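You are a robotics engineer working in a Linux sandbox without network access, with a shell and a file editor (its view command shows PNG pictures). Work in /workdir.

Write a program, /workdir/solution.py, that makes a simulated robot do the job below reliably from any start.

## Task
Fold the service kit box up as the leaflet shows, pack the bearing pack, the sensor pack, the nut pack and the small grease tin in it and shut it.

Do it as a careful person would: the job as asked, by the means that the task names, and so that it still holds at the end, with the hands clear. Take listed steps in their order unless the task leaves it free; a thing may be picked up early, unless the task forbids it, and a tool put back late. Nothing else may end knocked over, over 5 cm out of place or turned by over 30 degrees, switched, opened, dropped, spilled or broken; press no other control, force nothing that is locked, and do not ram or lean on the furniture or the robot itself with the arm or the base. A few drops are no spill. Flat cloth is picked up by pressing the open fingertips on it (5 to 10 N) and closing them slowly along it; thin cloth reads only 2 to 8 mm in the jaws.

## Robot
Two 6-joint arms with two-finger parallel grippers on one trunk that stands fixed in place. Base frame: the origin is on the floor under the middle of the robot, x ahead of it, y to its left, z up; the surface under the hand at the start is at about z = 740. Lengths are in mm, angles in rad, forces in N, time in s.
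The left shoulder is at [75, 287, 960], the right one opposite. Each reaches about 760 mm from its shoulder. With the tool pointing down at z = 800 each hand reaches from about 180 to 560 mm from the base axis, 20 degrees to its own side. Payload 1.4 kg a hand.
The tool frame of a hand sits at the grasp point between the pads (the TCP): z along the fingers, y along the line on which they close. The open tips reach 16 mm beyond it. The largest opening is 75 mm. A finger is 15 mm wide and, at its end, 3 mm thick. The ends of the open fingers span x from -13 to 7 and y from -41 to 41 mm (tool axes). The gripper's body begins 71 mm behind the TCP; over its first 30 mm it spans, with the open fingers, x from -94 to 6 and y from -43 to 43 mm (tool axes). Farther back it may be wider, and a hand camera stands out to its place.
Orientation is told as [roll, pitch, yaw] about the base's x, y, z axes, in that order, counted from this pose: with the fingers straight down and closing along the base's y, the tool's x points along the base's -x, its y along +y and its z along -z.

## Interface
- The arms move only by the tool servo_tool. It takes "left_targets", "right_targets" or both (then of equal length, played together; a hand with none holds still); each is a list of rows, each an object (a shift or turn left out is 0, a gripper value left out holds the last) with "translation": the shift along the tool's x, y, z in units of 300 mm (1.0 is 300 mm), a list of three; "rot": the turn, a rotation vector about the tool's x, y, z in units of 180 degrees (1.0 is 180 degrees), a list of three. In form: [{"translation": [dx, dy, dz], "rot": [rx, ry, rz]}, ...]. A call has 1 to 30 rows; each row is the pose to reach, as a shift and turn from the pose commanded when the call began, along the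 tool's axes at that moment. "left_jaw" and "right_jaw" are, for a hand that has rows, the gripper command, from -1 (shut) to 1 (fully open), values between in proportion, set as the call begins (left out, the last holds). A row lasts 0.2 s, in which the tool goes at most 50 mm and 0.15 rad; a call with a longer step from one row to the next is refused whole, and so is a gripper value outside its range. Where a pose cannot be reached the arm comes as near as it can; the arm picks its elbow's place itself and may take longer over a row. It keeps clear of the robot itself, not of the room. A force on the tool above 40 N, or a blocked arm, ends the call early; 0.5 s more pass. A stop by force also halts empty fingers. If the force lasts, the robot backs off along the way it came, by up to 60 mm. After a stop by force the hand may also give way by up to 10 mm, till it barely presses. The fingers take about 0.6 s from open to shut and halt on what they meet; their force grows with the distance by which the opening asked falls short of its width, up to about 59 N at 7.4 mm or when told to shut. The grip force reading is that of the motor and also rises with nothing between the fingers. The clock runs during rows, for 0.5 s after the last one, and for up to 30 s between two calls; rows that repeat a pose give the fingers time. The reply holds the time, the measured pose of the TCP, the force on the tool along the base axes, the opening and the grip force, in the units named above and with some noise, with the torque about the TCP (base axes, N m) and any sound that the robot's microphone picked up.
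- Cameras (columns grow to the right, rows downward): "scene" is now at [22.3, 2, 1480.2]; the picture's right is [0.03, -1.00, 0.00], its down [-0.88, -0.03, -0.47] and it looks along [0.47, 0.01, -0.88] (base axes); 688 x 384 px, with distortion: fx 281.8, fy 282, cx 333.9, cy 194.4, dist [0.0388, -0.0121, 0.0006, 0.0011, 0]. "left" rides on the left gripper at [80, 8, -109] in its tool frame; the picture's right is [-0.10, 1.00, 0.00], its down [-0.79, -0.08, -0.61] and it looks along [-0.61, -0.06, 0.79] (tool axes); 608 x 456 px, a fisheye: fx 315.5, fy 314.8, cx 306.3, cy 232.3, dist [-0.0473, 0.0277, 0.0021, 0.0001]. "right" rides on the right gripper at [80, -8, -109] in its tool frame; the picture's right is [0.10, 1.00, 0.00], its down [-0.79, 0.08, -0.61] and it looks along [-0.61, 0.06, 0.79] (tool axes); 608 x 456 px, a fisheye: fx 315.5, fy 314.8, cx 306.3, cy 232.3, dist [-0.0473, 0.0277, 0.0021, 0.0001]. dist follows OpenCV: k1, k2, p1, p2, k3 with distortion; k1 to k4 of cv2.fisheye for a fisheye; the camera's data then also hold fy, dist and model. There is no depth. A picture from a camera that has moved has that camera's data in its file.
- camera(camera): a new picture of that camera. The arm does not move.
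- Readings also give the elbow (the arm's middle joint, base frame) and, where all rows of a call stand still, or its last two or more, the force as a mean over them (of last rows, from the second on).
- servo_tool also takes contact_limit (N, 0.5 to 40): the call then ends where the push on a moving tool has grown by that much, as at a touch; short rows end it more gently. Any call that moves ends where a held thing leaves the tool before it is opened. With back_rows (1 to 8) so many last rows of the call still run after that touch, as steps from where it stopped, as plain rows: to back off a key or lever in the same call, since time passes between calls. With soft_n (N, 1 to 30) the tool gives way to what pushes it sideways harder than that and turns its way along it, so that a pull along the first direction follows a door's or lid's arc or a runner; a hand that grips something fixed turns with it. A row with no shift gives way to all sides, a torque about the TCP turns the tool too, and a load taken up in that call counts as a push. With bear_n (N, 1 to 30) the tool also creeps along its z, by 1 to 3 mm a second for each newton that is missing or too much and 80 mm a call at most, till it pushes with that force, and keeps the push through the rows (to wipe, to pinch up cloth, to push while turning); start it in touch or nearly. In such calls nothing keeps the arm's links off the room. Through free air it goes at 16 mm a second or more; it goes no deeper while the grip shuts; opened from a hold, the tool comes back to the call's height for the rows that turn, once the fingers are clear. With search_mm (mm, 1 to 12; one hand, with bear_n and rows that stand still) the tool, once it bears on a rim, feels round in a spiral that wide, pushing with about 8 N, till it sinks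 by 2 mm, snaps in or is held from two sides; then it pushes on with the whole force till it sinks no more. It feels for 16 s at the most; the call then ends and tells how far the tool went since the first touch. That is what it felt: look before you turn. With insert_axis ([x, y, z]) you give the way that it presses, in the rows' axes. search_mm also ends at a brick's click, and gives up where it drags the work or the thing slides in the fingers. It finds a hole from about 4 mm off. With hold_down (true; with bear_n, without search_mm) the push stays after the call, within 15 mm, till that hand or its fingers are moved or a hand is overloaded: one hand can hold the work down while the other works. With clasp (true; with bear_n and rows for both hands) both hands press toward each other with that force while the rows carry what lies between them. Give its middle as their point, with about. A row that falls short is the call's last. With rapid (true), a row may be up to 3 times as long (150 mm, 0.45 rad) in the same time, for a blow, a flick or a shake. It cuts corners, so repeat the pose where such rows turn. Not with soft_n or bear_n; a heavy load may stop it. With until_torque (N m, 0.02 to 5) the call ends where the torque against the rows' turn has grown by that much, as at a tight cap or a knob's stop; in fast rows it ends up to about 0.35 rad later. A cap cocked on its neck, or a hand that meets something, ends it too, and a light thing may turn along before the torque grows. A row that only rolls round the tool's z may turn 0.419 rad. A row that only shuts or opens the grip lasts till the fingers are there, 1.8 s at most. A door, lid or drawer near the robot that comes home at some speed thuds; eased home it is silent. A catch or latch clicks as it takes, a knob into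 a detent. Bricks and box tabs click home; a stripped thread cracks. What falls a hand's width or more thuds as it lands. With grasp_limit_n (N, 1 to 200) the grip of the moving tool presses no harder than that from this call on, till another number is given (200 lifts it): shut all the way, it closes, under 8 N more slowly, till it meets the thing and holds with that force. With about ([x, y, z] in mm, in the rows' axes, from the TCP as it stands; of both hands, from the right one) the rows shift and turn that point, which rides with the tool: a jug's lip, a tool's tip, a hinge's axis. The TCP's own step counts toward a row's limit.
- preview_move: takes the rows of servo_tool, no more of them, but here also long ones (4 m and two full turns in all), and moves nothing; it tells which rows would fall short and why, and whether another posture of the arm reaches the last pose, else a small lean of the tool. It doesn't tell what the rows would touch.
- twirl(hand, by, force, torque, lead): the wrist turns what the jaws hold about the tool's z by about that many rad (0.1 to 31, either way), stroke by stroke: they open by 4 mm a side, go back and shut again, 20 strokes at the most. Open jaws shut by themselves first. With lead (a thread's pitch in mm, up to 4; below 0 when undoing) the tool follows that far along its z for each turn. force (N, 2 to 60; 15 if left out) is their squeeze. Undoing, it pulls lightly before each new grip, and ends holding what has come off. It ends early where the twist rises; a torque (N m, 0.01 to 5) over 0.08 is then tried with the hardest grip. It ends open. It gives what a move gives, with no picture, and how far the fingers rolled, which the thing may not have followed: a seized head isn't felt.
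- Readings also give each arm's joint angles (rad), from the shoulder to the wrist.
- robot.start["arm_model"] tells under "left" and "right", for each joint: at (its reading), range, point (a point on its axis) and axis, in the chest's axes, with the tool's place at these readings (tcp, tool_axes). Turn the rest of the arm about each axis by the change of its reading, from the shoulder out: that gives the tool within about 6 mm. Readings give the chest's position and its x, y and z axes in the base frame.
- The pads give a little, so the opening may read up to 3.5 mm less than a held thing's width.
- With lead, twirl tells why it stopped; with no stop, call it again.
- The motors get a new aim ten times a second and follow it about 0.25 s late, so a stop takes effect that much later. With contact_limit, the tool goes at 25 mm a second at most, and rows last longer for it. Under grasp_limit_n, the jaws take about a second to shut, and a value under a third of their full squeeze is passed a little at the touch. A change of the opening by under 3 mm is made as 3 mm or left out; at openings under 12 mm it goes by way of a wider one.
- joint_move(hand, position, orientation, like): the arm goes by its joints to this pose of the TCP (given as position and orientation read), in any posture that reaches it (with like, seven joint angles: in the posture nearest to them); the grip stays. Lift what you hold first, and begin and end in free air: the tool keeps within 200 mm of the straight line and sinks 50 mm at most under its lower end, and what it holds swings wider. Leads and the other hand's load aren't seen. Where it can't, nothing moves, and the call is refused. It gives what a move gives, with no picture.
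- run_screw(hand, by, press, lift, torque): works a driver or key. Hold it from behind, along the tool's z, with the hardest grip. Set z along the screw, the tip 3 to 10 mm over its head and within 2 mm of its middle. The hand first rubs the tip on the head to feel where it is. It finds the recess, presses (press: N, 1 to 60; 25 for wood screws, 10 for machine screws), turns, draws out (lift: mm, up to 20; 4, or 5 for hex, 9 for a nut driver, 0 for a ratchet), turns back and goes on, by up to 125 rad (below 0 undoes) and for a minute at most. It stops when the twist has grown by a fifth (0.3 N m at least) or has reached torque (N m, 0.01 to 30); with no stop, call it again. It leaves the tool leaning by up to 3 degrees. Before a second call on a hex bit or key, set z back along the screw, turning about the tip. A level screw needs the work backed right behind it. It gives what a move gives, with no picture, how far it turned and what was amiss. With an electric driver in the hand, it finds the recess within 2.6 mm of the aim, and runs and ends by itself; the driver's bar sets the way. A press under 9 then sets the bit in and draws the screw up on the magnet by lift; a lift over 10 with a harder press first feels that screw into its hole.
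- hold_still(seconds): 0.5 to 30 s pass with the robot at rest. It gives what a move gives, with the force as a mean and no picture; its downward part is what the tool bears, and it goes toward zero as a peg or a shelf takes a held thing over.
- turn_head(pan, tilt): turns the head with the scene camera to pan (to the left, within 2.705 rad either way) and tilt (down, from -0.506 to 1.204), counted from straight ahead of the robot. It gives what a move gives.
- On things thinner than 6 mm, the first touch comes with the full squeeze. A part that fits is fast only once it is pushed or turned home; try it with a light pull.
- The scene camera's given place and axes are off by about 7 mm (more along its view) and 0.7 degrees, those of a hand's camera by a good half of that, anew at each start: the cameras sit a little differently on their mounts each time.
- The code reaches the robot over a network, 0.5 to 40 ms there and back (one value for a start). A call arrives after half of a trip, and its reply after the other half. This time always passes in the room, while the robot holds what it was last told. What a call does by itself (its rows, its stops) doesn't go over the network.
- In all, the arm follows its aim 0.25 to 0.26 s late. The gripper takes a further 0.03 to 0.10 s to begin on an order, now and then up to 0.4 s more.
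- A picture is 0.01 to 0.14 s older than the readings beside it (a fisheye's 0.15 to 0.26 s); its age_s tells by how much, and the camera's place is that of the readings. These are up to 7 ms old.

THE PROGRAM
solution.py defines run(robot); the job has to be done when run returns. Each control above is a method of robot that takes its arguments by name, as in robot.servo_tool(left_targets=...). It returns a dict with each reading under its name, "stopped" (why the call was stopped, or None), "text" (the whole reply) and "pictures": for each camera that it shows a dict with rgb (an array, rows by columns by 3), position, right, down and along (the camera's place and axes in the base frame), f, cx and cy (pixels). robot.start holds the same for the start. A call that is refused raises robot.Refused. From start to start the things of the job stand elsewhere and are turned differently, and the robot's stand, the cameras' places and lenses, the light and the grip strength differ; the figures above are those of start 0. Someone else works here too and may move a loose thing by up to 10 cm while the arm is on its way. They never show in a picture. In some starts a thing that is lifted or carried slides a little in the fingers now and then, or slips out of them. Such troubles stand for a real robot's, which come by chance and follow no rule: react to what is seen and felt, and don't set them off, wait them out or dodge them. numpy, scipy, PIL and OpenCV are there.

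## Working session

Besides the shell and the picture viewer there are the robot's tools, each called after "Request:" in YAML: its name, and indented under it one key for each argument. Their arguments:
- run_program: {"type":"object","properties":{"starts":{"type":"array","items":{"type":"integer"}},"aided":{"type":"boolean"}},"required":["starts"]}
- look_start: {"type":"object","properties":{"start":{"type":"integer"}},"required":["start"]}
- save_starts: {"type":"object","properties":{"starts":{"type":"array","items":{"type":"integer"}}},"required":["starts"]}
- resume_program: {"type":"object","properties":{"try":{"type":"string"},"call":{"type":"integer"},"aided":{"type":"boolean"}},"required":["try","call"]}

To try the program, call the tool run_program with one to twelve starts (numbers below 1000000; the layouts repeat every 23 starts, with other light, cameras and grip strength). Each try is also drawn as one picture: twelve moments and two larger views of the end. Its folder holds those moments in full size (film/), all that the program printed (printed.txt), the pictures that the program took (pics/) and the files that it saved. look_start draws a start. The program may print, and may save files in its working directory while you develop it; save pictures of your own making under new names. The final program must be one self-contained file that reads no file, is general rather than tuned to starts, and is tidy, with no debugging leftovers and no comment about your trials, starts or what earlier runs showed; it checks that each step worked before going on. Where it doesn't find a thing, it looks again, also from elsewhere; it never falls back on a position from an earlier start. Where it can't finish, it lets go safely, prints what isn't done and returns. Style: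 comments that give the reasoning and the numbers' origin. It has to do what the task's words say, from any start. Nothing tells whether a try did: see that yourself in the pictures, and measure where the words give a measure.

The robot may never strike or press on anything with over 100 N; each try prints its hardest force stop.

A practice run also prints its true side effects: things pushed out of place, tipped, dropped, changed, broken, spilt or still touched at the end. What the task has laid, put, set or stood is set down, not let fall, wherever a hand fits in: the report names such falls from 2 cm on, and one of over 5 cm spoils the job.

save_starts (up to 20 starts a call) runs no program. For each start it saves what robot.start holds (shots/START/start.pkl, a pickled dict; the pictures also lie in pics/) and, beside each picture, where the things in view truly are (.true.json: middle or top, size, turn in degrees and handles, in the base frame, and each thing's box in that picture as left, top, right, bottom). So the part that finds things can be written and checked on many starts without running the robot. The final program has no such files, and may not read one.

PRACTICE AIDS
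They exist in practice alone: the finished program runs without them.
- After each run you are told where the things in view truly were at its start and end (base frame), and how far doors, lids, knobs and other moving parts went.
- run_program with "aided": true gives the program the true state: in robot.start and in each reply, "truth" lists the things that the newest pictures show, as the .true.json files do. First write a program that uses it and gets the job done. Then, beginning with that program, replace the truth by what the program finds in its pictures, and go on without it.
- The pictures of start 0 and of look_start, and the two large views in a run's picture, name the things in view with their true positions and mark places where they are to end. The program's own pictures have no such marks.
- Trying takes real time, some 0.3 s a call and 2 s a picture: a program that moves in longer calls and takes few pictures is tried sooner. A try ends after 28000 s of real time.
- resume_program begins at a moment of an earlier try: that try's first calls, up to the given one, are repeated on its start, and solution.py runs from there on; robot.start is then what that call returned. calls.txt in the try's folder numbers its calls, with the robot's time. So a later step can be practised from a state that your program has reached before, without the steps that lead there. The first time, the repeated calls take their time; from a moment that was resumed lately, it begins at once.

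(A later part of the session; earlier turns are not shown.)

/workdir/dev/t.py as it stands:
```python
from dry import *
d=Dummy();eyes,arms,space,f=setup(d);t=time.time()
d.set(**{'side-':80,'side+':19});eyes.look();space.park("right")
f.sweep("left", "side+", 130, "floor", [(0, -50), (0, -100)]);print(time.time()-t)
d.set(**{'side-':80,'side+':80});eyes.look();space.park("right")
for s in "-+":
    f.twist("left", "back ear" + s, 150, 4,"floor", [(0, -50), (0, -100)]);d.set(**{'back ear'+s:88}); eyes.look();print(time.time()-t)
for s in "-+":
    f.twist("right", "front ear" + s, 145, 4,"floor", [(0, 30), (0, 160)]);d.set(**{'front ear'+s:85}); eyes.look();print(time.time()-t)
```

```bash
cd /workdir && cat src/b_box.py src/c_arms.py
```

```text
# ---------------------------------------------------------------- the box
# The blank, measured in pictures of it. Its frame: origin under the middle of the floor, y toward the lid.
# Names end in + or - for the two halves. Each panel: parent, a point of its crease, the way it runs
# from the crease when flat, and its convex outline.

CARD = 3.0


def blank():
    def both(*half):
        return list(half) + [(-x, y) for x, y in half[::-1]]

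    panels = {
        "floor": (None, (0, 0), (1, 0), both((91.5, -76.6), (91.5, 76.7))),
        "front": ("floor", (0, -76.6), (0, -1), both((92, -127.55), (92, -76.6))),
        "top": ("front", (0, -127.55), (0, -1), both((89, -134.4), (90, -127.55))),
        "inner": ("top", (0, -134.4), (0, -1), both((86.5, -182.7), (89, -134.4))),
        "back": ("floor", (0, 76.7), (0, 1), both((91, 76.7), (91, 127.4))),
        "lid": ("back", (0, 127.4), (0, 1), both((87, 127.4), (87, 270.4))),
        "flap": ("lid", (0, 270.4), (0, 1), both((82, 270.4), (70, 313.4))),
    }
    for end, s in (("+", 1), ("-", -1)):
        def half(*points):
            return [(s * x, y) for x, y in points[::s]]

        panels["side" + end] = ("floor", (s * 91.5, 0), (s, 0),
                                half((91.5, -73.2), (142.9, -73.2), (142.9, 73.2), (91.5, 73.2)))
        panels["front ear" + end] = ("side" + end, (s * 117, -73.2), (0, -1),
                                     half((93.5, -131.8), (131.5, -131.8), (141, -112), (141, -73.2), (93.5, -73.2)))
        panels["back ear" + end] = ("side" + end, (s * 117, 73.2), (0, 1),
                                    half((93.5, 73.2), (141, 73.2), (141, 112), (131.5, 131.8), (93.5, 131.8)))
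        panels["wing" + end] = ("lid", (s * 87, 199), (s, 0),
                                half((87, 134), (100.5, 139.5), (114, 153), (123, 168), (129.6, 182), (129.6, 248),
                                     (87, 264.3)))
    return panels


class Panel:
    def __init__(self, parent, point, way, outline):
        self.parent = parent
        # The crease's frame: x along the flat panel, z toward the inside of the box; folding turns x toward z.
        self.crease = frame((*point, CARD / 2), axes(UP, (*way, 0)))
        self.outline = np.array(outline, float)
        sides = np.roll(self.outline, -1, 0) - self.outline
        self.normals = sides[:, ::-1] * (1, -1) / np.linalg.norm(sides, axis=1)[:, None]
        self.offsets = (self.normals * self.outline).sum(1)
        self.length = ((self.outline - point) @ way).max()


PANELS = {name: Panel(*data) for name, data in blank().items()}
CREASES = [name for name in PANELS if name != "floor"]
NORMALS = np.array([np.resize(panel.normals, (7, 2)).T for panel in PANELS.values()])
OFFSETS = np.array([np.resize(panel.offsets, (1, 7)) for panel in PANELS.values()])


def among(names):
    return np.array([name in names for name in PANELS])


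def panel_frames(base, angles):
    """For each panel, the motion that takes its points in the flat blank to their place."""
    frames = {"floor": base}
    for name in CREASES:
        panel = PANELS[name]
        fold = frame(R=ry(-np.radians(angles[name])))
        frames[name] = frames[panel.parent] @ panel.crease @ fold @ inverse(panel.crease)
    return frames


class Shape:
    """The box in one pose and state of folding."""

    def __init__(self, base, angles):
        self.base, self.angles = base, dict(angles)
        self.frames = panel_frames(base, angles)
        self.backward = np.array([inverse(self.frames[name]) for name in PANELS])

    def but(self, angles=(), base=None):
        return Shape(self.base if base is None else base, {**self.angles, **dict(angles)})

    def crease(self, name, along=0.0):
        panel = PANELS[name]
        return self.frames[panel.parent] @ panel.crease @ frame((0, along, 0))

    def corners(self, name):
        outline = PANELS[name].outline
        return apply(self.frames[name], np.column_stack([outline, np.full(len(outline), CARD / 2)]))

    def gaps(self, balls):
        """From each panel (rows, in the order of PANELS) to each ball (columns)."""
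        p = balls[:, :3] @ self.backward[:, :3, :3].transpose(0, 2, 1) + self.backward[:, None, :3, 3]
        beside = np.maximum((p[..., :2] @ NORMALS - OFFSETS).max(2), 0)
        return np.hypot(beside, p[..., 2] - CARD / 2) - balls[:, 3] - CARD / 2


# ---------------------------------------------------------------- moving the arms
# The joints are springs with friction. To exert a force, the aim is set off by the joints' give under it,
# and to get where it is told, each joint is aimed beyond its goal by the play that friction leaves.

STIFFNESS = np.array([80, 80, 80, 10, 10, 10.0])               # N m / rad, from lag against force readings
PLAY = np.array([0.004, 0.009, 0.008, 0.006, 0.004, 0.006])     # rad, from lag in free air
ROW_TIME = 0.2


class Key:
    """A pose of a hand, with the force that it is to exert at a point of the tool."""

    def __init__(self, pose, force=(0, 0, 0), point=(0, 0, TIP)):
        self.pose, self.force, self.point = pose, np.asarray(force, float), np.asarray(point, float)

    def pushing(self, force):
        return Key(self.pose, force, self.point)

    def shifted(self, shift):
        return Key(frame(shift) @ self.pose, (0, 0, 0), self.point)


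def key_at(base, place, R, point=(0, 0, TIP), force=(0, 0, 0)):
    """The key that has a point of the tool at a place; place, R and force are in the frame `base`."""
    return Key(base @ frame(np.asarray(place, float) - R @ point, R), turn(base, force), point)


class Arms:
    def __init__(self, robot, errors):
        self.robot, self.errors, self.reply = robot, errors, robot.start
        self.command, self.goal, self.give, self.play, self.key = {}, {}, {}, {}, {}
        self.jaw = {hand: self.opening(hand) for hand in HANDS}
        for hand in HANDS:
            self.restart(hand)

    def restart(self, hand):
        """Go on from where the hand stands, as the robot does after a call that ended early."""
        self.command[hand] = read_pose(self.reply, hand)
        self.goal[hand], self.give[hand], self.play[hand] = self.joints(hand), np.zeros(6), np.zeros(6)
        self.key[hand] = Key(self.pose(hand))

    def joints(self, hand):
        return solve(hand, read_pose(self.reply, hand))[0]

    def pose(self, hand):
        return true_pose(hand, self.joints(hand), self.errors(hand))

    def opening(self, hand):
        return self.reply[hand + "_opening"]

    def joints_for(self, hand, pose):
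        return motor_angles(hand, pose, self.errors(hand))

    def move(self, speed=80, spin=40, jaws=None, grip=None, rest=1, **paths):
        """Lead hands through lists of keys, in step, at so many mm and degrees a second."""
        paths = {hand: [self.key[hand]] + (keys if isinstance(keys, list) else [keys]) for hand, keys in paths.items()}
        rows = {hand: [] for hand in paths}
        for i in range(max(len(keys) for keys in paths.values()) - 1):
            legs = {hand: (keys[min(i, len(keys) - 1)], keys[min(i + 1, len(keys) - 1)]) for hand, keys in paths.items()}
            count = 1
            for a, b in legs.values():
                way = np.linalg.norm(apply(a.pose, b.point) - apply(b.pose, b.point))
                angle = np.degrees(separation(a.pose, b.pose)[1])
                # Forces change by 4 N a row at most, so that nothing is struck.
                count = max(count, way / (speed * ROW_TIME), angle / (spin * ROW_TIME), np.linalg.norm(a.force - b.force) / 4)
            for hand, (a, b) in legs.items():
                for s in np.linspace(0, 1, int(np.ceil(count)) + 1)[1:]:
                    q, room = self.joints_for(hand, blend(a.pose, b.pose, s, b.point))
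                    if room < 0:
                        raise Trouble(f"a pose is out of the {hand} arm's reach")
                    torques = (1 - s) * joint_torques(hand, q, a.force, a.point) + s * joint_torques(hand, q, b.force, b.point)
                    rows[hand].append((q, torques / STIFFNESS))
        for hand, keys in paths.items():
            self.key[hand] = keys[-1]
        return self.play_rows(rows, jaws, grip, rest)

    def move_joints(self, hand, path, jaws=None):
        """Go through free air along a line of joint angles."""
        rows = []
        for a, b in zip([self.goal[hand]] + path[:-1], path):
            count = int(max(abs(b - a).max() / 0.1, separation(forward(hand, a), forward(hand, b))[0] / 32)) + 1
            rows += [(a + (b - a) * s, np.zeros(6)) for s in np.linspace(0, 1, count + 1)[1:]]
        self.key[hand] = Key(true_pose(hand, path[-1], self.errors(hand)))
        return self.play_rows({hand: rows}, jaws, None, 1)

    def play_rows(self, rows, jaws, grip, rest):
        """Send rows of (joint angles, give); True if they ran to their end."""
        aims = {hand: [self.command[hand]] for hand in rows}
        for hand, steps in rows.items():
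            for q, give in steps + steps[-1:] * rest:
                self.play[hand] = np.clip(self.play[hand] + 3 * (q - self.goal[hand]), -PLAY, PLAY)
                self.goal[hand], self.give[hand] = q, give
                aims[hand].append(forward(hand, np.clip(q + self.play[hand] + give, Q_LOW - (0, 0, 0.1, 0, 0, 0) + 0.005, Q_HIGH - 0.005)))
        # A row may be 50 mm and 0.15 rad long.
        fine = {hand: [] for hand in rows}
        for i in range(len(aims[hand]) - 1):
            gaps = np.max([separation(poses[i], poses[i + 1]) for poses in aims.values()], 0)
            for s in np.linspace(0, 1, int(max(gaps / (48, 0.145))) + 2)[1:]:
                for hand, poses in aims.items():
                    fine[hand].append(blend(poses[i], poses[i + 1], s))
        extras = {} if grip is None else {"grasp_limit_n": grip}
        for hand, opening in (jaws or {}).items():
            extras[hand + "_jaw"], self.jaw[hand] = min(opening / 37.5 - 1, 1.0), opening
        for first in range(0, len(fine[hand]), 30):
            for hand, poses in fine.items():
                steps = [inverse(self.command[hand]) @ T for T in poses[first:first + 30]]
                extras[hand + "_targets"] = [{"translation": (T[:3, 3] / 300).tolist(), "rot": (rotvec(T[:3, :3]) / np.pi).tolist()}
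                                             for T in steps]
                self.command[hand] = poses[first:first + 30][-1]
            self.reply = self.robot.servo_tool(**extras)
            extras = {}
            if self.reply["stopped"] or any("reach" in name for name in self.reply):
                print("STOP", self.reply["stopped"], [self.reply[k] for k in self.reply if "reach" in k]); raise Trouble("stop")  # DEV
                for hand in rows:
                    self.restart(hand)
                return False
        return True

    def wait(self, seconds):
        self.reply = self.robot.hold_still(seconds=seconds)
```

```bash
cd /workdir && cat src/d_space.py
```

```text
# ---------------------------------------------------------------- keeping clear

class Step:
    """A key of a hand, with its opening, the box as it then is, and the panels that its fingers may touch."""

    def __init__(self, key, opening, box, touching=()):
        self.key, self.opening, self.box, self.touching = key, opening, box, touching


def self_clearance(balls, other):
    least = trunk_gap(balls) - 30
    return least if other is None else min(least, ball_gap(balls, other) - 22)


class Space:
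    def __init__(self, arms, eyes):
        self.arms, self.eyes = arms, eyes
        self.chance = np.random.default_rng(0)

    def body(self, hand):
        return arm_balls(hand, self.arms.goal[hand], self.arms.opening(hand))

    def clearance(self, hand, q, pose, opening, box, touching=(), other=None):
        """The least gap between an arm and all else, beyond the margin that each thing needs."""
        balls = arm_balls(hand, q, opening)
        least = self_clearance(balls, other)
        tool = hand_balls(hand, opening)
        balls[:len(tool)] = place_balls(pose, tool)
        fingers = 2 * len(FINGER)
        gaps = np.vstack([box.gaps(balls), balls[:, 2] - balls[:, 3] - TABLE, self.eyes.other_gaps(balls)])
        gaps[np.append(among(touching), ["table" in touching, False]), :fingers] = np.inf
        return min(least, gaps[:, :fingers].min() - 2, gaps[:, fingers:].min() - 8)

    def postures(self, hand, key):
        """The motor angles for a key, those that are aimed at to get its force, and the room to the limits."""
        q, room = self.arms.joints_for(hand, key.pose)
        if room < 0 or not key.force.any():
            return q, q, room
        aim = q + joint_torques(hand, q, key.force, key.point) / STIFFNESS
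        return q, aim, min(room, joint_room(aim) + 0.04, 0.5 - abs(aim - q).max())

    def ease(self, hand, steps, other=None, at_least=0):
        """How comfortably a hand can do these steps: 0 just about, 45 at best; None if worse than at_least."""
        joints, reach, clear = [], 25, 20
        for step in steps:
            q, aim, room = self.postures(hand, step.key)
            reach = min(reach, 100 * room - 4)
            if reach < 0 or reach + clear < at_least or (joints and abs(q - joints[-1][0]).max() > 2):
                return None
            joints.append((q, aim))
        for (q, aim), step in zip(joints, steps):
            clear = min(clear, self.clearance(hand, q, step.key.pose, step.opening, step.box, step.touching, other))
            if aim is not q:
                # The robot judges its own body's safety by the aim.
                clear = min(clear, self_clearance(arm_balls(hand, aim, step.opening), other))
            if clear < 0 or reach + clear < at_least:
                return None
        return reach + clear

    def choose(self, hand, options, plan, other=None):
        """Of the options (cost, arguments of plan), the best one's steps and arguments; None if none is possible."""
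        best, merit = None, -np.inf
        for cost, arguments in sorted(options, key=lambda option: option[0]):
            if 45 - cost <= merit:
                break
            steps = plan(*arguments)
            ease = self.ease(hand, steps, other, merit + cost)
            if ease is not None:
                best, merit = (steps, arguments), ease - cost
        return best

    def swept(self, hand, steps):
        return np.vstack([arm_balls(hand, q, step.opening) for step in steps
                          for q in self.postures(hand, step.key)[:1 + step.key.force.any()]])

    def route(self, hand, goal, opening):
        """Joint angles that lead clear of everything to the goal: straight, or by two trees that grow together."""
        start, other, errors = self.arms.goal[hand], self.body(OTHER[hand]), self.eyes.errors(hand)

        def gap(q):
            return self.clearance(hand, q, true_pose(hand, q, errors), opening, self.eyes.box, (), other)

        ends = [(q, gap(q)) for q in (start, goal)]

        def free(a, b):
            for s in self.chance.permutation(np.linspace(0, 1, int(abs(b - a).max() / 0.04) + 2)):
                q = a + (b - a) * s
                # The margin is 15 mm, but only grows slowly from what the two ends have.
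                if gap(q) < min(15, *(clear - 2 + 15 * abs(q - end).max() for end, clear in ends)):
                    return False
            return True

        trees = [[start]], [[goal]]
        for attempt in range(400):
            first, second = trees[attempt % 2], trees[1 - attempt % 2]
            if attempt:
                lift = self.chance.uniform(0, 0.5) * np.array([0, -1, 0, 1, 0, 0])
                q = first[0][0] + (second[0][0] - first[0][0]) * self.chance.uniform(0, 0.6) + lift
                q = np.clip(q + self.chance.normal(0, 0.05 + attempt / 400, 6), Q_LOW + 0.05, Q_HIGH - 0.05)
                branch = min(first, key=lambda path: np.linalg.norm(path[-1] - q))
                if not free(branch[-1], q):
                    continue
                first.append(branch + [q])
            for branch in sorted(second, key=lambda path: np.linalg.norm(path[-1] - first[-1][-1]))[:2]:
                if free(first[-1][-1], branch[-1]):
                    path = (first[-1] + branch[::-1])[::-1 if attempt % 2 else 1]
                    short = [0]
                    while short[-1] < len(path) - 1:
                        short.append(next(i for i in range(len(path) - 1, 0, -1)
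                                          if i == short[-1] + 1 or free(path[short[-1]], path[i])))
                    return [path[i] for i in short[1:]]
        raise Trouble(f"the {hand} arm finds no free way")

    def travel(self, hand, pose, opening):
        """Take a hand through free air to a pose."""
        for _ in range(3):
            goal, room = self.arms.joints_for(hand, pose)
            if room < 0:
                raise Trouble(f"a pose is out of the {hand} arm's reach")
            path = self.route(hand, goal, max(opening, self.arms.opening(hand)))
            if self.arms.move_joints(hand, path, {hand: opening} if opening != self.arms.jaw[hand] else None):
                return
        raise Trouble(f"the {hand} arm is stopped on its way")

    def park(self, hand):
        """Out to its own side, where it hides nothing from the head's camera and leaves the other arm room."""
        self.travel(hand, frame((300, -470 * SIGN[hand], 1000), axes(-UP, (-1, 0.6 * SIGN[hand], 0))), self.arms.jaw[hand])


def leanings(base, towards, tilt):
    """Tool orientations with their cost; free of cost is leaning the fingers by `tilt` degrees along `towards`."""
    wanted = unit(towards) * sin(tilt) - UP * cos(tilt)
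    options = []
    for lean, count in ((0, 1), (15, 6), (30, 12), (45, 12)):
        for around in np.arange(count) * 360 / count:
            z = np.array([sin(lean) * cos(around), sin(lean) * sin(around), -cos(lean)])
            cost = np.degrees(np.arccos(np.clip(z @ wanted, -1, 1))) / 3
            options += [(cost, base[:3, :3] @ axes(z, (cos(roll), sin(roll), 0))) for roll in range(0, 360, 45)]
    return options
```

```bash
cd /workdir && cat src/f_fold.py dev/exp.py dev/stub.py dev/dry.py t.py dev/cal_s1.py
```

```text
# ---------------------------------------------------------------- folding

TORQUE = 1.25                      # N mm that a mm of crease resists with while it is being folded
SET = 0.58                         # the share of a fold that stays once it has been held for some seconds


def crease_length(name):
    panel = PANELS[name]
    p = apply(inverse(panel.crease), np.column_stack([panel.outline, np.zeros(len(panel.outline))]))
    return np.ptp(p[p[:, 0] < 0.5, 1])


def across(elevation, sign, lean=0):
    """In a crease's frame: fingers that point at the crease from this elevation and close across it."""
    return axes((-cos(elevation), 0, -sin(elevation)), (0, sign, 0)) @ ry(np.radians(lean))


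def with_children(name):
    return [name] + [other for child in CREASES if PANELS[child].parent == name for other in with_children(child)]


def against(key, way, box, names, opening=0):
    """Shift a key along `way` to where its fingers just touch these panels, coming from that way."""
    balls = place_balls(key.pose, hand_balls("left", opening)[:2 * len(FINGER)])
    shift = 60.0
    for _ in range(12):
        gap = box.gaps(balls + np.append(way * shift, 0))[among(names)].min()
        shift -= gap
        if gap < 0.3 or shift < -10:
            break
    return key.shifted(way * shift)


def flank_slope(R, outward):
    """By how many degrees the flank of the shut fingers that faces against `outward` looks upward."""
    near, far = (turn(frame(R=R), [(x, y, z) for x in (6, back) for y in (-thick, thick)]) for z, thick, back in ((16, 3, -6), (0, 5.3, -18)))
    run = (far @ outward).min() - (near @ outward).min()
    return np.degrees(np.arctan2(run, 16 * -R[2, 2]))


class Folder:
    def __init__(self, arms, eyes, space):
        self.arms, self.eyes, self.space = arms, eyes, space

    def pinch_plan(self, name, length, along, sign, lean, top):
        box = self.eyes.box
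        C, start = box.crease(name, along), box.angles[name]
        corner = -6 * np.sign(lean)
        lead = max(start, 0) + 4.5           # by this the panel is ahead of the line between the fingertips
        span = length * cos(lead)
        weight = 26 if start < 8 else 20

        def step(z, tilt, opening, press=0, inward=0.0):
            inward *= np.clip((35 - tilt) / 20, 0, 1) * (1 if start < 8 else 0.6)
            key = key_at(C, (-5, 0, z), across(90 + tilt, sign, lean), (corner, -sign * opening / 2, TIP),
                         (-inward * press, 0, -press))
            return Step(key, opening, box.but({name: tilt + lead}), ["table", PANELS[name].parent] + with_children(name))

        wide = span + 14
        steps = [step(40, -4.5, wide), step(7, -4.5, wide), step(0, -4.5, wide, 1), step(0, -4.5, wide, weight),
                 step(0, -4.5, wide, weight, 0.31), step(0, -4.5, span + 2, weight, 0.31)]
        return steps + [step(0, tilt, span + 1, weight, 0.31) for tilt in np.linspace(-4.5, top, 4)[1:]]

    def pinch_up(self, hand, name, length, top):
        """Lift a panel that lies flat: one fingertip presses beside its crease, the other pinches its edge."""
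        reach = crease_length(name) / 2 - 30
        options = [(abs(along) / 30 + abs(lean) + (top - angle) * 1.5, (name, length, along, sign, lean, angle))
                   for along in (0, -reach, reach) for sign in (1, -1) for lean in (0, -15, 15, -30, 30)
                   for angle in np.arange(top, 19, -5)]
        choice = self.space.choose(hand, options, self.pinch_plan, self.space.body(OTHER[hand]))
        if choice is None:
            raise Trouble(f"the {name} cannot be reached")
        steps = choice[0]
        print("pinch", [str(a) for a in choice[1]])  # DEV
        keys = [step.key for step in steps]
        self.space.travel(hand, keys[0].pose, steps[0].opening)
        self.arms.move(50, **{hand: keys[1]})
        self.arms.move(12, **{hand: keys[2:5]})
        self.arms.move(jaws={hand: 0}, grip=11, rest=8, **{hand: keys[5]})
        self.arms.move(spin=5, **{hand: keys[6:]})
        self.arms.wait(8)
        self.eyes.note("held", hand)  # DEV
        self.arms.move(jaws={hand: 75}, rest=3, **{hand: keys[-1].pushing((0, 0, -10))})
        self.back_off(hand, 50)

    def lift(self, hand, name, length, least=13):
        for _ in range(5):
            if sum(self.eyes.box.angles[other] for other in ([name] if name != "top" else [name, "inner"])) >= least:
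                return
            self.pinch_up(hand, name, length, 38)
            self.eyes.look()
        raise Trouble(f"the {name} does not come up")

    def back_off(self, hand, way):
        """Draw the fingers out along their length."""
        key = self.arms.key[hand]
        self.arms.move(**{hand: [key.pushing((0, 0, 0)), key.shifted(-way * key.pose[:3, 2])]})

    def hold_plan(self, name, spot, R, boxes):
        """Shut fingertips pressing on a panel that lies on the table."""
        place = apply(self.eyes.box.frames[name], (*spot, CARD + 1))
        key = key_at(np.eye(4), place, R, force=(0, 0, -20))
        flat = [other for other in PANELS if self.eyes.box.corners(other)[:, 2].max() < TABLE + 8]
        return [Step(key.shifted(60 * UP), 0, boxes[0])] + [Step(key, 0, box, flat + ["table"]) for box in boxes]

    def with_holder(self, hand, options, plan, name, spots):
        """Choose how a hand does its steps and how the other one holds a panel down meanwhile, and start holding."""
        other = OTHER[hand]
        stances = leanings(np.eye(4), (0.5, SIGN[other], 0), 30)
        for _ in range(6):
            choice = self.space.choose(hand, options, plan)
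            if choice is None:
                break
            steps, arguments = choice
            boxes = [step.box for step in steps[::max(len(steps) // 3, 1)] + steps[-1:]]
            holds = [(cost + 2 * i, (name, spot, R, boxes)) for i, spot in enumerate(spots) for cost, R in stances]
            holding = self.space.choose(other, holds, self.hold_plan, self.space.swept(hand, steps[::2] + steps[-1:]))
            if holding is not None:
                print("holder", holding[1][1], holding[1][2][:, 2].round(2), holding[1][2][:, 0].round(2), "worker", steps[-1].key.pose[:3, 2].round(2), steps[-1].key.pose[:3, 0].round(2))  # DEV
                if ball_gap(self.space.swept(other, holding[0][:2]), self.space.body(hand)) < 40:
                    self.space.park(hand)
                self.space.travel(other, holding[0][0].key.pose, 0)
                key = holding[0][1].key
                self.arms.move(60, **{other: [key.shifted(6 * UP), key.shifted(2 * UP), key.shifted(-2 * UP), key]})
                return steps
            options = [option for option in options if option[1] is not arguments]
        raise Trouble("the two hands find no room to work together")

    def sweep_plan(self, name, top, along, R):
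        """Shut fingers that push a panel round a level crease: first by its edge, later on its face."""
        box, length = self.eyes.box, PANELS[name].length
        C, start = box.crease(name, along), box.angles[name]
        family = with_children(name)
        if name.startswith("side"):
            family, edge = [name], (length, 0)
        else:
            corners = apply(inverse(C), np.vstack([box.corners(other) for other in family]))
            edge = corners[corners[:, 0].argmax(), ::2] @ [[cos(start), -sin(start)], [sin(start), cos(start)]]
        span, ahead = np.hypot(*edge), np.degrees(np.arctan2(edge[1], edge[0]))
        torque = TORQUE * crease_length(name)
        steps, flank = [], None
        for angle in np.linspace(start, top, int((top - start) / 15) + 2):
            then = box.but({name: angle})
            out, normal = turn(C, [(cos(angle + ahead), 0, sin(angle + ahead)), (sin(angle + ahead), 0, -cos(angle + ahead))])
            face = np.clip((angle - 60) / 30, 0, 1)
            tip = C[:3, 3] + (1 - face) * (span * out + 17 * R[:, 2]) + face * 0.72 * span * out
            tip[2] = max(tip[2], TABLE + 4)
            way = C[:3, 0] if angle < 90 else normal
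            key = against(key_at(np.eye(4), tip, R), way, then, family)
            if not steps:
                clear = key.shifted(8 * way)
                steps += [Step(clear.shifted(-50 * R[:, 2]), 0, box), Step(clear, 0, box, ["table"]), Step(key, 0, box, family + ["table"])]
                flank = flank_slope(R, way)
            push = torque / (span * (1 - 0.25 * face))
            # Friction lifts the edge only while the fingers also push toward the crease.
            slant = np.clip(angle + ahead + flank + 15, 28, 90)
            force = -push * normal * (angle > start) - push * cos(slant) / sin(slant) * out * (1 - face)
            steps.append(Step(key.pushing(force), 0, then, with_children(name) + ["table"]))
        return steps

    def sweep(self, hand, name, top, holding, spots):
        reach = crease_length(name) / 2 - 25
        outward = self.eyes.box.crease(name)[:3, 0]
        options = [(cost + abs(along) / 30 + max(-flank_slope(R, outward), 0), (name, top, along, R))
                   for along in (0, -reach, reach) for cost, R in leanings(np.eye(4), -outward, 15)]
        steps = self.with_holder(hand, options, self.sweep_plan, holding, spots)
        keys = [step.key for step in steps]
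        self.space.travel(hand, keys[0].pose, 0)
        self.arms.move(60, **{hand: keys[1]})
        self.arms.move(25, **{hand: keys[2:]})
        self.arms.wait(10)
        self.eyes.note("swept", hand)  # DEV
        self.arms.move(40, **{hand: [key.pushing((0, 0, 0)) for key in keys[-2:1:-1][:len(keys) // 2]]})
        self.back_off(hand, 55)
        self.back_off(OTHER[hand], 55)

    def twist_plan(self, name, top, radius, depth, sign, lean):
        """Fingers that reach down along a steep crease, hold the panel by its faces and turn it."""
        box = self.eyes.box
        parent, start = PANELS[name].parent, box.angles[name]
        down = -np.sign(box.crease(name)[2, 1])

        def step(angle, opening, back=0, shape=box):
            C = shape.crease(name) @ frame(R=ry(-np.radians(angle)))
            R = axes((0, down, 0), (sign, 0, 0)) @ ry(np.radians(lean))
            key = key_at(C, np.array([radius, down * depth, 0]) - back * R[:, 2], R)
            return Step(key, opening, shape.but({name: angle}), [name] if back == 0 else [])

        upright = box.but({parent: 86}) if parent.startswith("side") else box
        turns = np.linspace(start, top, int((top - start) / 25) + 2)
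        rest = min(SET * top, 90)
        return ([step(start, 30, 45), step(start, 30)] + [step(angle, 3, 0, upright) for angle in turns] +
                [step(rest, 3), step(rest, 24), step(rest, 24, 45)])

    def twist(self, hand, name, top, depth, holding, spots):
        length = PANELS[name].length
        options = [(abs(lean) / 2 + 2 * less, (name, top - less, length - 9 - (7 if sign < 0 else 0), depth, sign, lean))
                   for sign in (1, -1) for lean in (0, -12, 12) for less in (0, 8, 16)]
        steps = self.with_holder(hand, options, self.twist_plan, holding, spots)
        keys = [step.key for step in steps]
        self.space.travel(hand, keys[0].pose, steps[0].opening)
        self.arms.move(60, **{hand: keys[1]})
        self.arms.move(jaws={hand: 0}, grip=30, rest=5, **{hand: keys[2]})
        self.eyes.note("gripped", hand)  # DEV
        self.arms.move(spin=30, **{hand: keys[3:-3]})
        self.arms.wait(12)
        self.eyes.note("twisted", hand)  # DEV
        self.arms.move(spin=35, **{hand: keys[-3]})
        self.arms.move(jaws={hand: steps[-2].opening}, rest=3, **{hand: keys[-2]})
        self.arms.move(**{hand: keys[-1]})
        self.back_off(OTHER[hand], 55)
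def run(robot):
    eyes, arms, space, f = setup(robot)
    f.sweep("left", "side+", 130, "floor", [(0, -50), (0, -100)]); eyes.look()
    for s in "-+":
        f.twist("left", "back ear" + s, 150, 4, "floor", [(0, -50), (0, -100)]); eyes.look()
    for s in "-+":
        f.twist("right", "front ear" + s, 145, 4, "floor", [(0, 30), (0, 160)]); eyes.look()


import pickle
np.set_printoptions(precision=1, suppress=True, linewidth=170)
NAMES = {"left side": "side-", "right side": "side+", "left front ear": "front ear-", "right front ear": "front ear+", "left back ear": "back ear-",
         "right back ear": "back ear+", "front wall": "front", "wall top": "top", "inner wall": "inner", "back wall": "back", "lid": "lid", "lid flap": "flap",
         "left lid wing": "wing-", "right lid wing": "wing+"}
SHORT = {n: "".join(w[0] for w in n.rstrip("+-").split()) + n[len(n.rstrip("+-")):] for n in CREASES}
SHORT["flap"] = "fl"


class Eyes:
    def __init__(self, robot):
        self.robot, self.truth = robot, {}
        self.box = Shape(np.eye(4), dict.fromkeys(CREASES, 0.0))
        self.take(robot.start)

    def errors(self, hand):
        return CAL[hand]

    def other_gaps(self, balls):
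        return np.full(len(balls), 999.0)

    def take(self, reply, keep=False):
        for t in reply.get("truth", []):
            self.truth[t["name"].replace("service kit box ", "")] = t
        if "service kit box" in self.truth and not keep:
            t = self.truth["service kit box"]
            piv = [self.truth[n]["pivot"] for n in ("back wall", "front wall") if n in self.truth]
            self.box = Shape(on_table(*t["centre"][:2], np.radians(t["yaw"])), {v: self.truth[k]["now"] if k in self.truth else 0.0 for k, v in NAMES.items()})

    def look(self, camera="scene"):
        self.take(self.robot.camera(camera=camera))
        self.note("look")

    def note(self, tag, hand=None):
        self.take(self.arms.reply, True) if tag != "look" else None
        t = self.truth["service kit box"]
        o = f"{tag} t={self.arms.reply['time_s']:.0f} box {t['centre']} {t['yaw']} {t['tilt']} | " + " ".join(f"{SHORT[v]}={self.truth[k]['now']:.0f}" for k, v in NAMES.items() if k in self.truth and abs(self.truth[k]["now"]) > 1.5)
        if hand:
            B = inverse(self.box.base);k = self.arms.key[hand];r = self.arms.reply
            o += f" | {hand[0]} {apply(B @ self.arms.pose(hand), k.point)} want {apply(B @ k.pose, k.point)} rot {np.degrees(turn(B, rotvec(self.arms.pose(hand)[:3, :3] @ k.pose[:3, :3].T)))} F {turn(B, r[hand + '_contact_force'])} w {r[hand + '_opening']} {r[hand + '_gripper_force']}"
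        print(o)


def setup(robot):
    eyes = Eyes(robot); arms = Arms(robot, eyes.errors); eyes.arms = arms; space = Space(arms, eyes)
    eyes.look()
    return eyes, arms, space, Folder(arms, eyes, space)
"""Dry run of solution.py against a kinematic dummy robot."""
import sys,json,pickle,time,numpy as np
G={};exec(open('/workdir/solution.py').read(),G);globals().update({k:v for k,v in G.items() if not k.startswith('__')})
class Dummy:
    Refused=Exception
    def __init__(s,n=1):
        s.start=pickle.load(open(f'/workdir/shots/{n}/start.pkl','rb'));t=json.load(open(f'/workdir/shots/{n}/pics/000_scene.true.json'))
        s.truth=t['things'] if isinstance(t,dict) else t;s.start['truth']=s.truth;s.r=dict(s.start,stopped=None);s.T={h:read_pose(s.r,h) for h in HANDS};s.n=0
    def set(s,**k):
        for t in s.truth:
            n=NAMES.get(t['name'].replace('service kit box ',''))
            if n in k: t['now']=k[n]
    def servo_tool(s,**k):
        s.n+=1;s.r=dict(s.r)
        for h in HANDS:
            if h+'_targets' in k:
                r=k[h+'_targets'][-1];s.T[h]=s.T[h]@frame(np.array(r['translation'])*300,rotation(np.array(r['rot'])*np.pi));n=len(k[h+'_targets'])
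                s.r[h+'_position']=s.T[h][:3,3];s.r[h+'_orientation']=Rotation.from_matrix(s.T[h][:3,:3]@DOWN).as_euler('xyz')
                if h+'_jaw' in k: s.r[h+'_opening']=(k[h+'_jaw']+1)*37.5
        s.r['time_s']+=n*.2+.5;return s.r
    def hold_still(s,seconds): s.r['time_s']+=seconds;return s.r
    def camera(s,camera): return dict(truth=s.truth)
CAL={h:np.array(v) for h,v in {'left': [0.154, -2.482, 1.954, -0.735, 0.378, 4.941, -0.0, 0.185, 0.319, 1.209, 1.53, 0.0, 5.96, 2.284, -1.857, -0.671, -3.23, -0.31], 'right': [0.425, 1.3, -0.124, 7.8, 0.131, 0.583, -0.0, 0.077, -0.164, 1.321, 0.751, 0.0, 18.013, -1.716, -1.458, -0.724, -3.672, 0.85]}.items()}cat: t.py: No such file or directory
```

```bash
cd /workdir && cat dev/t.py dev/fit0.py dev/fit3.py dev/tips.py dev/util.py; cat dev/rig.py | head -60; cat runs/037_start1/printed.txt; ls runs/037_start1 runs/037_start1/film
```

```text
from dry import *
d=Dummy();eyes,arms,space,f=setup(d);t=time.time()
d.set(**{'side-':80,'side+':19});eyes.look();space.park("right")
f.sweep("left", "side+", 130, "floor", [(0, -50), (0, -100)]);print(time.time()-t)
d.set(**{'side-':80,'side+':80});eyes.look();space.park("right")
for s in "-+":
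    f.twist("left", "back ear" + s, 150, 4,"floor", [(0, -50), (0, -100)]);d.set(**{'back ear'+s:88}); eyes.look();print(time.time()-t)
for s in "-+":
    f.twist("right", "front ear" + s, 145, 4,"floor", [(0, 30), (0, 160)]);d.set(**{'front ear'+s:85}); eyes.look();print(time.time()-t)
from util import *
from kin import *
from scipy.optimize import least_squares,minimize
from scipy.ndimage import map_coordinates
HALF=[(0,-183),(35,-183),(35,-185),(70,-185),(70,-183),(88,-183),(88,-134),(90,-131),(134,-131),(142,-112),(142.5,-73),(142.5,73),(142,112),(134,130),(94,130),(87,131),(87,133),(101,139),(115,155),(126,180),(126,250),(87,265),(87,270.4),(82,270.4),(72,314),(0,314)]
def outline(H,step=4):
    P=np.array(list(H)+[(-x,y) for x,y in H[::-1][1:-1]],float);pts=[];N=[]
    for a,b in zip(P,np.roll(P,-1,0)):
        L=np.linalg.norm(b-a)
        if L<8: continue
        n=int(L/step);t=(b-a)/L
        for s in np.linspace(3,L-3,n): pts.append(a+t*s);N.append([t[1],-t[0]])
    return np.array(pts),np.array(N)
def cardness(rgb):
    f=cv2.GaussianBlur(rgb.astype(np.float32),(0,0),0.7)
    c=np.clip((f[...,0]-f[...,1]*0.9)/(f[...,0]+f[...,1]+1)*8,-1,1)
    dark=cv2.dilate((f.max(2)<85).astype(np.uint8),np.ones((5,5)))>0
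    return c,dark
def samp(im,uv,o=1): return map_coordinates(im,[uv[...,1],uv[...,0]],order=o,cval=0)
def delta(x,c): return frame(c+x[:3])@frame(R=rotation(x[3:]/200))@frame(-c)
def fit(p,T,B,piv,H=HALF):
    c,dark=cardness(p['rgb']);c=c*~dark
    P,N=outline(H)
    W=lambda Q,z:apply(B,np.c_[Q,z+0*Q[:,0]])
    x=np.zeros(6)
    for sg in(12,5,2):
        cb=cv2.GaussianBlur(c,(0,0),sg);I=W(P-N*sg*1.2,2);O=W(P+N*sg*1.2,2)
        f=lambda x:-(samp(cb,proj(p,delta(x,piv)@T,I))-samp(cb,proj(p,delta(x,piv)@T,O))).mean()+2e-4*(x[:3]**2).sum()+2e-5*(x[3:]**2).sum()
        x=minimize(f,x,method='Powell',options=dict(xtol=0.05,ftol=1e-4)).x
    f3=cv2.GaussianBlur(p['rgb'].astype(np.float32),(0,0),0.6);g=f3[...,0]-f3[...,1]
    for it in range(4):
        C=delta(x,piv)@T;cam=apply(inverse(B),C[:3,3])
        z=np.where(((cam[:2]-P)*N).sum(1)>0,0,3.)
        X=W(P,z);uv=proj(p,C,X);t=proj(p,C,W(P+N[:,::-1]*[1,-1]*.1,z))-uv;n=t[:,::-1]*[1,-1];n/=np.linalg.norm(n,axis=1)[:,None]
        n*=np.sign(((proj(p,C,W(P+N*.1,z))-uv)*n).sum(1))[:,None]
        s=np.arange(-6,6.01,0.25);U=uv[:,None]+s[None,:,None]*n[:,None]
        G=-np.gradient(samp(g,U,3),axis=1)*4;k=G.argmax(1)
        ok=(G.max(1)>12)&(samp(dark*1.,U).max(1)==0)&(U.min((1,2))>2)&(U[...,0].max(1)<605)&(U[...,1].max(1)<453)&(k>0)&(k<48)
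        tg=uv+s[k][:,None]*n
        r=least_squares(lambda x:((proj(p,delta(x,piv)@T,X[ok])-tg[ok])*n[ok]).sum(1),x,loss='cauchy',f_scale=0.7);x=r.x
    return delta(x,piv)@T,x,np.median(np.abs(r.fun)),ok,tg,z
if __name__=='__main__':
    tp=json.load(open('../truth_pose.json'));B=boxT(*tp[1])
    log=pickle.load(open('../runs/006_start1/log.pkl','rb'));out=[];tv=[]
    for h,Tc,r in log[1:]:
        p=r['pictures'][h];T=pose(p);piv=np.array(r[h+'_position'])
        C,x,e,ok,tg,z=fit(p,T,B,piv)
        print(h,x[:3].round(1),np.degrees(x[3:]/200).round(1),round(e,2),ok.sum())
        out.append((h,r,C,e,ok.sum()))
        im=topview(p,C,B,s=3).astype(float);im[im.max(2)<80]=np.nan;tv.append(im.astype(np.float16)) if e<0.8 and len(tv)<14 else 0
    pickle.dump(out,open('cal1.pkl','wb'))
    m=np.nan_to_num(np.nanmedian(np.array(tv).astype(np.float32),0)).astype(np.uint8).copy()
    Q=np.array(list(HALF)+[(-x,y) for x,y in HALF[::-1]],float)
    cv2.polylines(m,[np.int32(np.c_[350-Q[:,1],170-Q[:,0]]*3)],True,(255,0,255),1)
    Image.fromarray(m).save('../pics/m1.png')
exec(open('kin.py').read());exec(open('rig.py').read())
from scipy.optimize import least_squares
out=pickle.load(open('cal1.pkl','rb'));cal={}
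for hand,m in(('left',[4.79,-1.39,0,-.22,-.44,-.9]),('right',[5.25,1.2,-1.9,.1,.65,-1.09])):
    D=[(ik(h,pose_of(r,h))[0],C) for h,r,C,e,n in out if h==hand]
    def res(x):
        R=[]
        for q,C in D:
            F=true_pose(hand,q,x);G=C@inverse(MOUNT[hand]@small(m+x[18:24]));R.append(np.r_[(F-G)[:3,3],rotvec(F[:3,:3]@G[:3,:3].T)*200])
        return np.r_[np.ravel(R),x*np.r_[[.2]*6,[.5]*6,[.1]*6,[2]*6]]
    r=least_squares(res,np.zeros(24));print(r.fun[:-24].reshape(-1,6).std(0),r.x);cal[hand]=r.x[:18].round(3).tolist()
open('cal_s1.py','w').write('CAL={h:np.array(v) for h,v in %r.items()}\n'%cal)
from util import *
from kin import *
from scipy.optimize import least_squares
from scipy.ndimage import map_coordinates
def samp(im,uv,o=1): return map_coordinates(im,[uv[...,1],uv[...,0]],order=o,mode='nearest')
ZK=np.array([16,0,-15,-30,-45.])
def model(par,g=37.5):
    t=par[:5];xs=par[5:9];P=[];Tn=[]
    for sg in(-1,1):
        poly=[(6,g+t[i],ZK[i]) for i in range(4,-1,-1)]+[(6,g,16)]+[(xs[i],g,ZK[i]) for i in range(4)]
        poly=np.array(poly)*[1,sg,1]
        for k,(a,b) in enumerate(zip(poly[:-1],poly[1:])):
            for s in (np.linspace(.1,.9,5) if k!=4 else [.4,.45,.5,.55,.6]): P.append(a+s*(b-a));Tn.append(unit(b-a)*sg)
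    return np.array(P),np.array(Tn)
def mount(x): return frame(x[:3],rotation(x[3:]/200))
par=np.array([2.3,5.5,9,15,22,-6,-16,-27,-38.])
D=[]
for s in range(26):
  d=pickle.load(open(f'../shots/{s}/start.pkl','rb'))
  for h in HANDS:
    p=d['pictures'][h];W=frame(d[h+'_position'],Rot.from_euler('xyz',d[h+'_orientation']).as_matrix()@DOWN)
    D.append(dict(p=p,M=inverse(W)@pose(p),g=cv2.GaussianBlur(p['rgb'].max(2).astype(np.float32),(0,0),.7),x=np.zeros(6),h=h))
def geo(d,par):
    P,Tn=model(par);C=d['M']@mount(d['x']);uv=proj(d['p'],C,P);t=proj(d['p'],C,P+Tn*.1)-uv;t/=np.linalg.norm(t,axis=1)[:,None]
    return uv,np.c_[-t[:,1],t[:,0]]
for d in D:
    uv,n=geo(d,par);g=np.log(d['g']+10);best=-1e9
    sh=np.stack(np.meshgrid(np.arange(-24,25,2),np.arange(-24,25,2)),-1).reshape(-1,1,2)
    for k in(.95,1,1.05):
        u=(uv-uv.mean(0))*k+uv.mean(0);sc=(samp(g,u+sh+3*n)-samp(g,u+sh-3*n)).mean(1)
        if sc.max()>best: best=sc.max();tg=u+sh[sc.argmax()]
    d['x']=least_squares(lambda x:np.r_[(proj(d['p'],d['M']@mount(x),model(par)[0])-tg).ravel()/5,x/[3,3,3,1,1,1]],np.zeros(6)).x
for it in range(8):
    A=[];b=[]
    for d in D:
        uv,n=geo(d,par);s=np.arange(-5,5.01,.1);G=np.gradient(samp(d['g'],uv[:,None]+s[None,:,None]*n[:,None],3),axis=1);tg=uv+s[G.argmax(1)][:,None]*n
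        f=lambda x,par:np.r_[((proj(d['p'],d['M']@mount(x),model(par)[0])-tg)*n).sum(1),x/[3,3,3,1,1,1]*1.0]
        r=least_squares(f,d['x'],args=(par,),loss='soft_l1',f_scale=.7);d['x']=r.x;r0=f(r.x,par);w=1/np.sqrt(1+(r0/.7)**2);d['e']=np.median(abs(r0))
        Jx=np.stack([(f(r.x+e*1e-3,par)-r0)/1e-3 for e in np.eye(6)],1)*w[:,None];Jp=np.stack([(f(r.x,par+e*1e-3)-r0)/1e-3 for e in np.eye(9)],1)*w[:,None]
        A.append(Jp-Jx@np.linalg.lstsq(Jx,Jp,rcond=None)[0]);b.append(r0*w)
    par-=np.linalg.lstsq(np.vstack(A),np.concatenate(b),rcond=None)[0]
    print(par,np.median([d['e'] for d in D]),max(d['e'] for d in D))
for h in HANDS:
    X=np.array([d['x'] for d in D if d['h']==h]);print(h,X.mean(0),X.std(0));np.set_printoptions(precision=4);print(np.mean([d['M'] for d in D if d['h']==h],0))
print(D[2]['x'],D[3]['x'])
import json,glob,numpy as np,cv2,pickle
from PIL import Image
from scipy.spatial.transform import Rotation as Rot
np.set_printoptions(precision=2,suppress=True,linewidth=170)
def load(f):
    d=json.load(open(f[:-4]+'.json')); d['rgb']=np.array(Image.open(f).convert('RGB'))
    for k in('position','right','down','along','dist'): d[k]=np.array(d[k],float)
    return d
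def pose(p):
    R=np.stack([p['right'],p['down'],p['along']],1); U,_,V=np.linalg.svd(R)
    T=np.eye(4);T[:3,:3]=U@V;T[:3,3]=p['position'];return T
def proj(p,T,X):
    c=(X-T[:3,3])@T[:3,:3]; d=p['dist']
    if p['model']=='fisheye':
        r=np.hypot(c[...,0],c[...,1])+1e-9; th=np.arctan2(r,c[...,2]); t2=th*th
        k=th*(1+t2*(d[0]+t2*(d[1]+t2*(d[2]+t2*d[3]))))/r
        return np.stack([p['cx']+p['f']*k*c[...,0],p['cy']+p['fy']*k*c[...,1]],-1)
    x=c[...,0]/c[...,2];y=c[...,1]/c[...,2];r2=x*x+y*y;k=1+r2*(d[0]+r2*(d[1]+r2*d[4]))
    return np.stack([p['cx']+p['f']*(x*k+2*d[2]*x*y+d[3]*(r2+2*x*x)),p['cy']+p['fy']*(y*k+d[2]*(r2+2*y*y)+2*d[3]*x*y)],-1)
def boxT(x,y,a,z=740):
    T=np.eye(4);T[:3,:3]=Rot.from_euler('z',a).as_matrix();T[:3,3]=x,y,z;return T
def topview(p,T,B,z=3,s=2,xr=(-170,170),yr=(-220,350)):
    xs=np.arange(xr[1],xr[0],-1/s);ys=np.arange(yr[1],yr[0],-1/s)
    X,Y=np.meshgrid(xs,ys,indexing='ij');P=np.stack([X,Y,0*X+z],-1)@B[:3,:3].T+B[:3,3]
    uv=proj(p,T,P).astype(np.float32)
    return cv2.remap(p['rgb'],uv[...,0],uv[...,1],cv2.INTER_CUBIC)
def montage(ims,n,out):
    ims=[Image.fromarray(i) if isinstance(i,np.ndarray) else i for i in ims]
    w=max(i.width for i in ims);h=max(i.height for i in ims)
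    M=Image.new('RGB',(w*n,h*((len(ims)+n-1)//n)))
    for i,im in enumerate(ims): M.paste(im,(w*(i%n),h*(i//n)))
    M.save(out)
import pickle
np.set_printoptions(precision=1,suppress=True,linewidth=170)
MOUNT={'left':frame((79.8,8.1,-109.1),Rot.from_matrix([[-.0977,-.7872,-.6089],[.9952,-.0774,-.0595],[0,-.6118,.791]]).as_matrix()),
       'right':frame((80.1,-7.4,-108.6),Rot.from_matrix([[.0975,-.7871,-.6091],[.9952,.0768,.06],[0,-.612,.7908]]).as_matrix())}
def small(x): return frame(x[:3],rotation(np.asarray(x[3:6])/200))
def gravity(hand,q):
    L=links(hand,q);t=np.zeros(6);mom=np.zeros(3);tot=0
    for j,c,m,ax in((5,(70,0,0),.9,L[5][:3,0]*SIGN[hand]),(4,(0,0,0),0,-L[4][:3,2]*SIGN[hand]),(3,(40,0,0),.5,L[3][:3,1]),(2,(120,0,50),1.,L[2][:3,1]),(1,(0,0,130),1.2,L[1][:3,1])):
        mom=mom+m*apply(L[j],c);tot+=m;a=mom-tot*L[j][:3,3]
        t[j]=9.81e-3*(ax[1]*a[0]-ax[0]*a[1])
    return t
def true_pose(hand,q,x):
    S=frame((60,-300*SIGN[hand],960))
    return S@small(x[12:18])@inverse(S)@fk(hand,q+(x[:6]+gravity(hand,q)*x[6:12])/100)
FRICTION=np.array([.004,.009,.008,.006,.004,.006])
STIFF=np.array([80,80,80,10,10,10.])
def jacobian(hand,q,point):
    L=links(hand,q);s=SIGN[hand];A=np.array([s*L[0][:3,2],L[1][:3,1],L[2][:3,1],L[3][:3,1],-s*L[4][:3,2],s*L[5][:3,0]]);p=apply(L[6],point)
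    return np.cross(A,[p-T[:3,3] for T in L[:6]]).T,A.T
def pose_of(r,h): return frame(r[h+'_position'],Rot.from_euler('xyz',r[h+'_orientation']).as_matrix()@DOWN)
class Rig:
    def __init__(s,robot,cal):
        s.robot=robot;s.cal=cal;s.r=robot.start;s.cmd={h:pose_of(s.r,h) for h in HANDS};s.truth={};s.note(s.r);s.log=[]
        s.aim={h:s.pose(h) for h in HANDS};s.push={h:np.zeros(6) for h in HANDS};s.klog=[]
    def note(s,r):
        if 'left_position' in r: s.r=r
        for t in r.get('truth',[]): s.truth[t['name'].replace('service kit box ','')]=t
    def q(s,h): return ik(h,pose_of(s.r,h))[0]
    def pose(s,h): return true_pose(h,s.q(h),s.cal[h])
    def joints_for(s,h,T):
        W=T
        for i in range(4):
            q,m=ik(h,W);W=W@inverse(true_pose(h,q,s.cal[h]))@T
        return ik(h,W)
    def move(s,speed=100,hold=1,jaws={},joint=False,force={},point={},torque={},**kw):
        paths={h:kw.pop(h) for h in HANDS if h in kw}
        paths={h:[s.aim[h]]+(list(p) if isinstance(p,list) else [p]) for h,p in paths.items()}
        n=max(len(p) for p in paths.values());Q={h:[] for h in paths}
        for h,p in paths.items():
            p+= [p[-1]]*(n-len(p))
            m=min(s.joints_for(h,T)[1] for T in p[1:])
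            if m<0.02: print('MARGIN',h,m,s.joints_for(h,p[-1])[0].round(2).tolist())
        for i in range(n-1):
            k=1
            for h,p in paths.items():
                a,b=p[i],p[i+1];ang=np.linalg.norm(rotvec(a[:3,:3].T@b[:3,:3]))
                if joint: ang=max(ang,abs(s.joints_for(h,a)[0]-s.joints_for(h,b)[0]).sum()*.8)
                k=max(k,int(np.ceil(max(np.linalg.norm(a[:3,3]-b[:3,3])/(speed*.2),ang/min(.12,speed*.002)))))
            for h,p in paths.items():
                qa,qb=s.joints_for(h,p[i])[0],s.joints_for(h,p[i+1])[0]
                Q[h]+=[qa+(qb-qa)*(j+1)/k if joint else s.joints_for(h,blend(p[i],p[i+1],(j+1)/k))[0] for j in range(k)]
        P={}
        for h in paths:
            prev=s.joints_for(h,s.aim[h])[0];f=np.clip(ik(h,s.cmd[h])[0]-prev-s.push[h],-FRICTION,FRICTION);P[h]=[]
            F=np.array(force.get(h,(0,0,0)),float);p0=s.push[h]
            for i,q in enumerate(Q[h]+[Q[h][-1]]*max(hold,4 if len(Q[h])<3 else 0)):
                Fi=F if F.ndim==1 else np.array([np.interp(i+1,np.linspace(0,len(Q[h]),len(F)),F[:,k]) for k in range(3)])
                Jv,Jw=jacobian(h,q,point.get(h,(0,0,16)));want=(Jv.T@Fi/1000+Jw.T@np.array(torque.get(h,(0,0,0)),float))/STIFF;e=want-s.push[h];s.push[h]=s.push[h]+e*min(1,.03/(abs(e).max()+1e-9))
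                f=np.clip(f+(q-prev)*3,-FRICTION,FRICTION);prev=q;P[h].append(fk(h,q+f+s.push[h]))
            s.aim[h]=paths[h][-1]
look t=76 box [393.0, 68.0, 742.0] -3.0 0 | s-=81
pinch ['side+', '51.4', '43.2', '-1', '0', '38']
held t=109 box [391.0, 68.0, 741.0] -2.0 0 | s-=80 s+=40 | l [78.3 45.7 -5. ] want [86.5 43.2  1.5] rot [ 0.3  2.3 -0.4] F [ 2.3  1.  22.8] w 46.6 10.5
look t=113 box [391.0, 68.0, 742.0] -2.0 0 | s-=80 s+=19
holder (0, -100) [ 0.2  0.4 -0.9] [-0.8  0.7  0.1] worker [ 0.1 -0.2 -1. ] [-0.7 -0.7  0.1]
swept t=148 box [391.0, 68.0, 741.0] -2.0 0 | s-=80 s+=19 | l [36.5  7.9 19.3] want [71.9  0.  33.4] rot [ 2.3  7.6 -1.6] F [ 0.6 -0.7 -0.6] w 0.0 19.0
look t=155 box [391.0, 68.0, 742.0] -2.0 0 | s-=80 s+=19
holder (0, -100) [ 0.2  0.4 -0.9] [-0.8  0.7  0.1] worker [ 0.1 -0.2 -1. ] [ 0.   1.  -0.2]
swept t=184 box [391.0, 67.0, 741.0] -2.0 0 | s-=108 s+=19 be-=4 | l [-86.8  52.   21.7] want [-63.1  40.4  26. ] rot [2.3 5.1 0.5] F [-2.5  1.2  1.3] w 0.0 19.2
look t=192 box [391.0, 67.0, 742.0] -3.0 0 | s-=81 s+=19 be-=3
Traceback (most recent call last):
  File "solution.py", line 869, in run
    f.turn_ear("left", "back ear" + s, 150, "floor", [(0, -50), (0, -100)]); eyes.look()
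    ~~~~~~~~~~^^^^^^^^^^^^^^^^^^^^^^^^^^^^^^^^^^^^^^^^^^^^^^^^^^^^^^^^^^^^^
  File "solution.py", line 812, in turn_ear
    self.push_through(hand, self.with_holder(hand, options, self.ear_plan, holding, spots))
                            ~~~~~~~~~~~~~~~~^^^^^^^^^^^^^^^^^^^^^^^^^^^^^^^^^^^^^^^^^^^^^^
  File "solution.py", line 750, in with_holder
    raise Trouble("the two hands find no room to work together")
<run_path>.Trouble: the two hands find no room to work together
runs/037_start1:
calls.txt
film
film.png
pics
printed.txt
solution.py

runs/037_start1/film:
00_77s.png
01_77s.png
02_83s.png
03_90s.png
04_109s.png
05_113s.png
06_131s.png
07_138s.png
08_155s.png
09_166s.png
10_192s.png
11_192s.png
```

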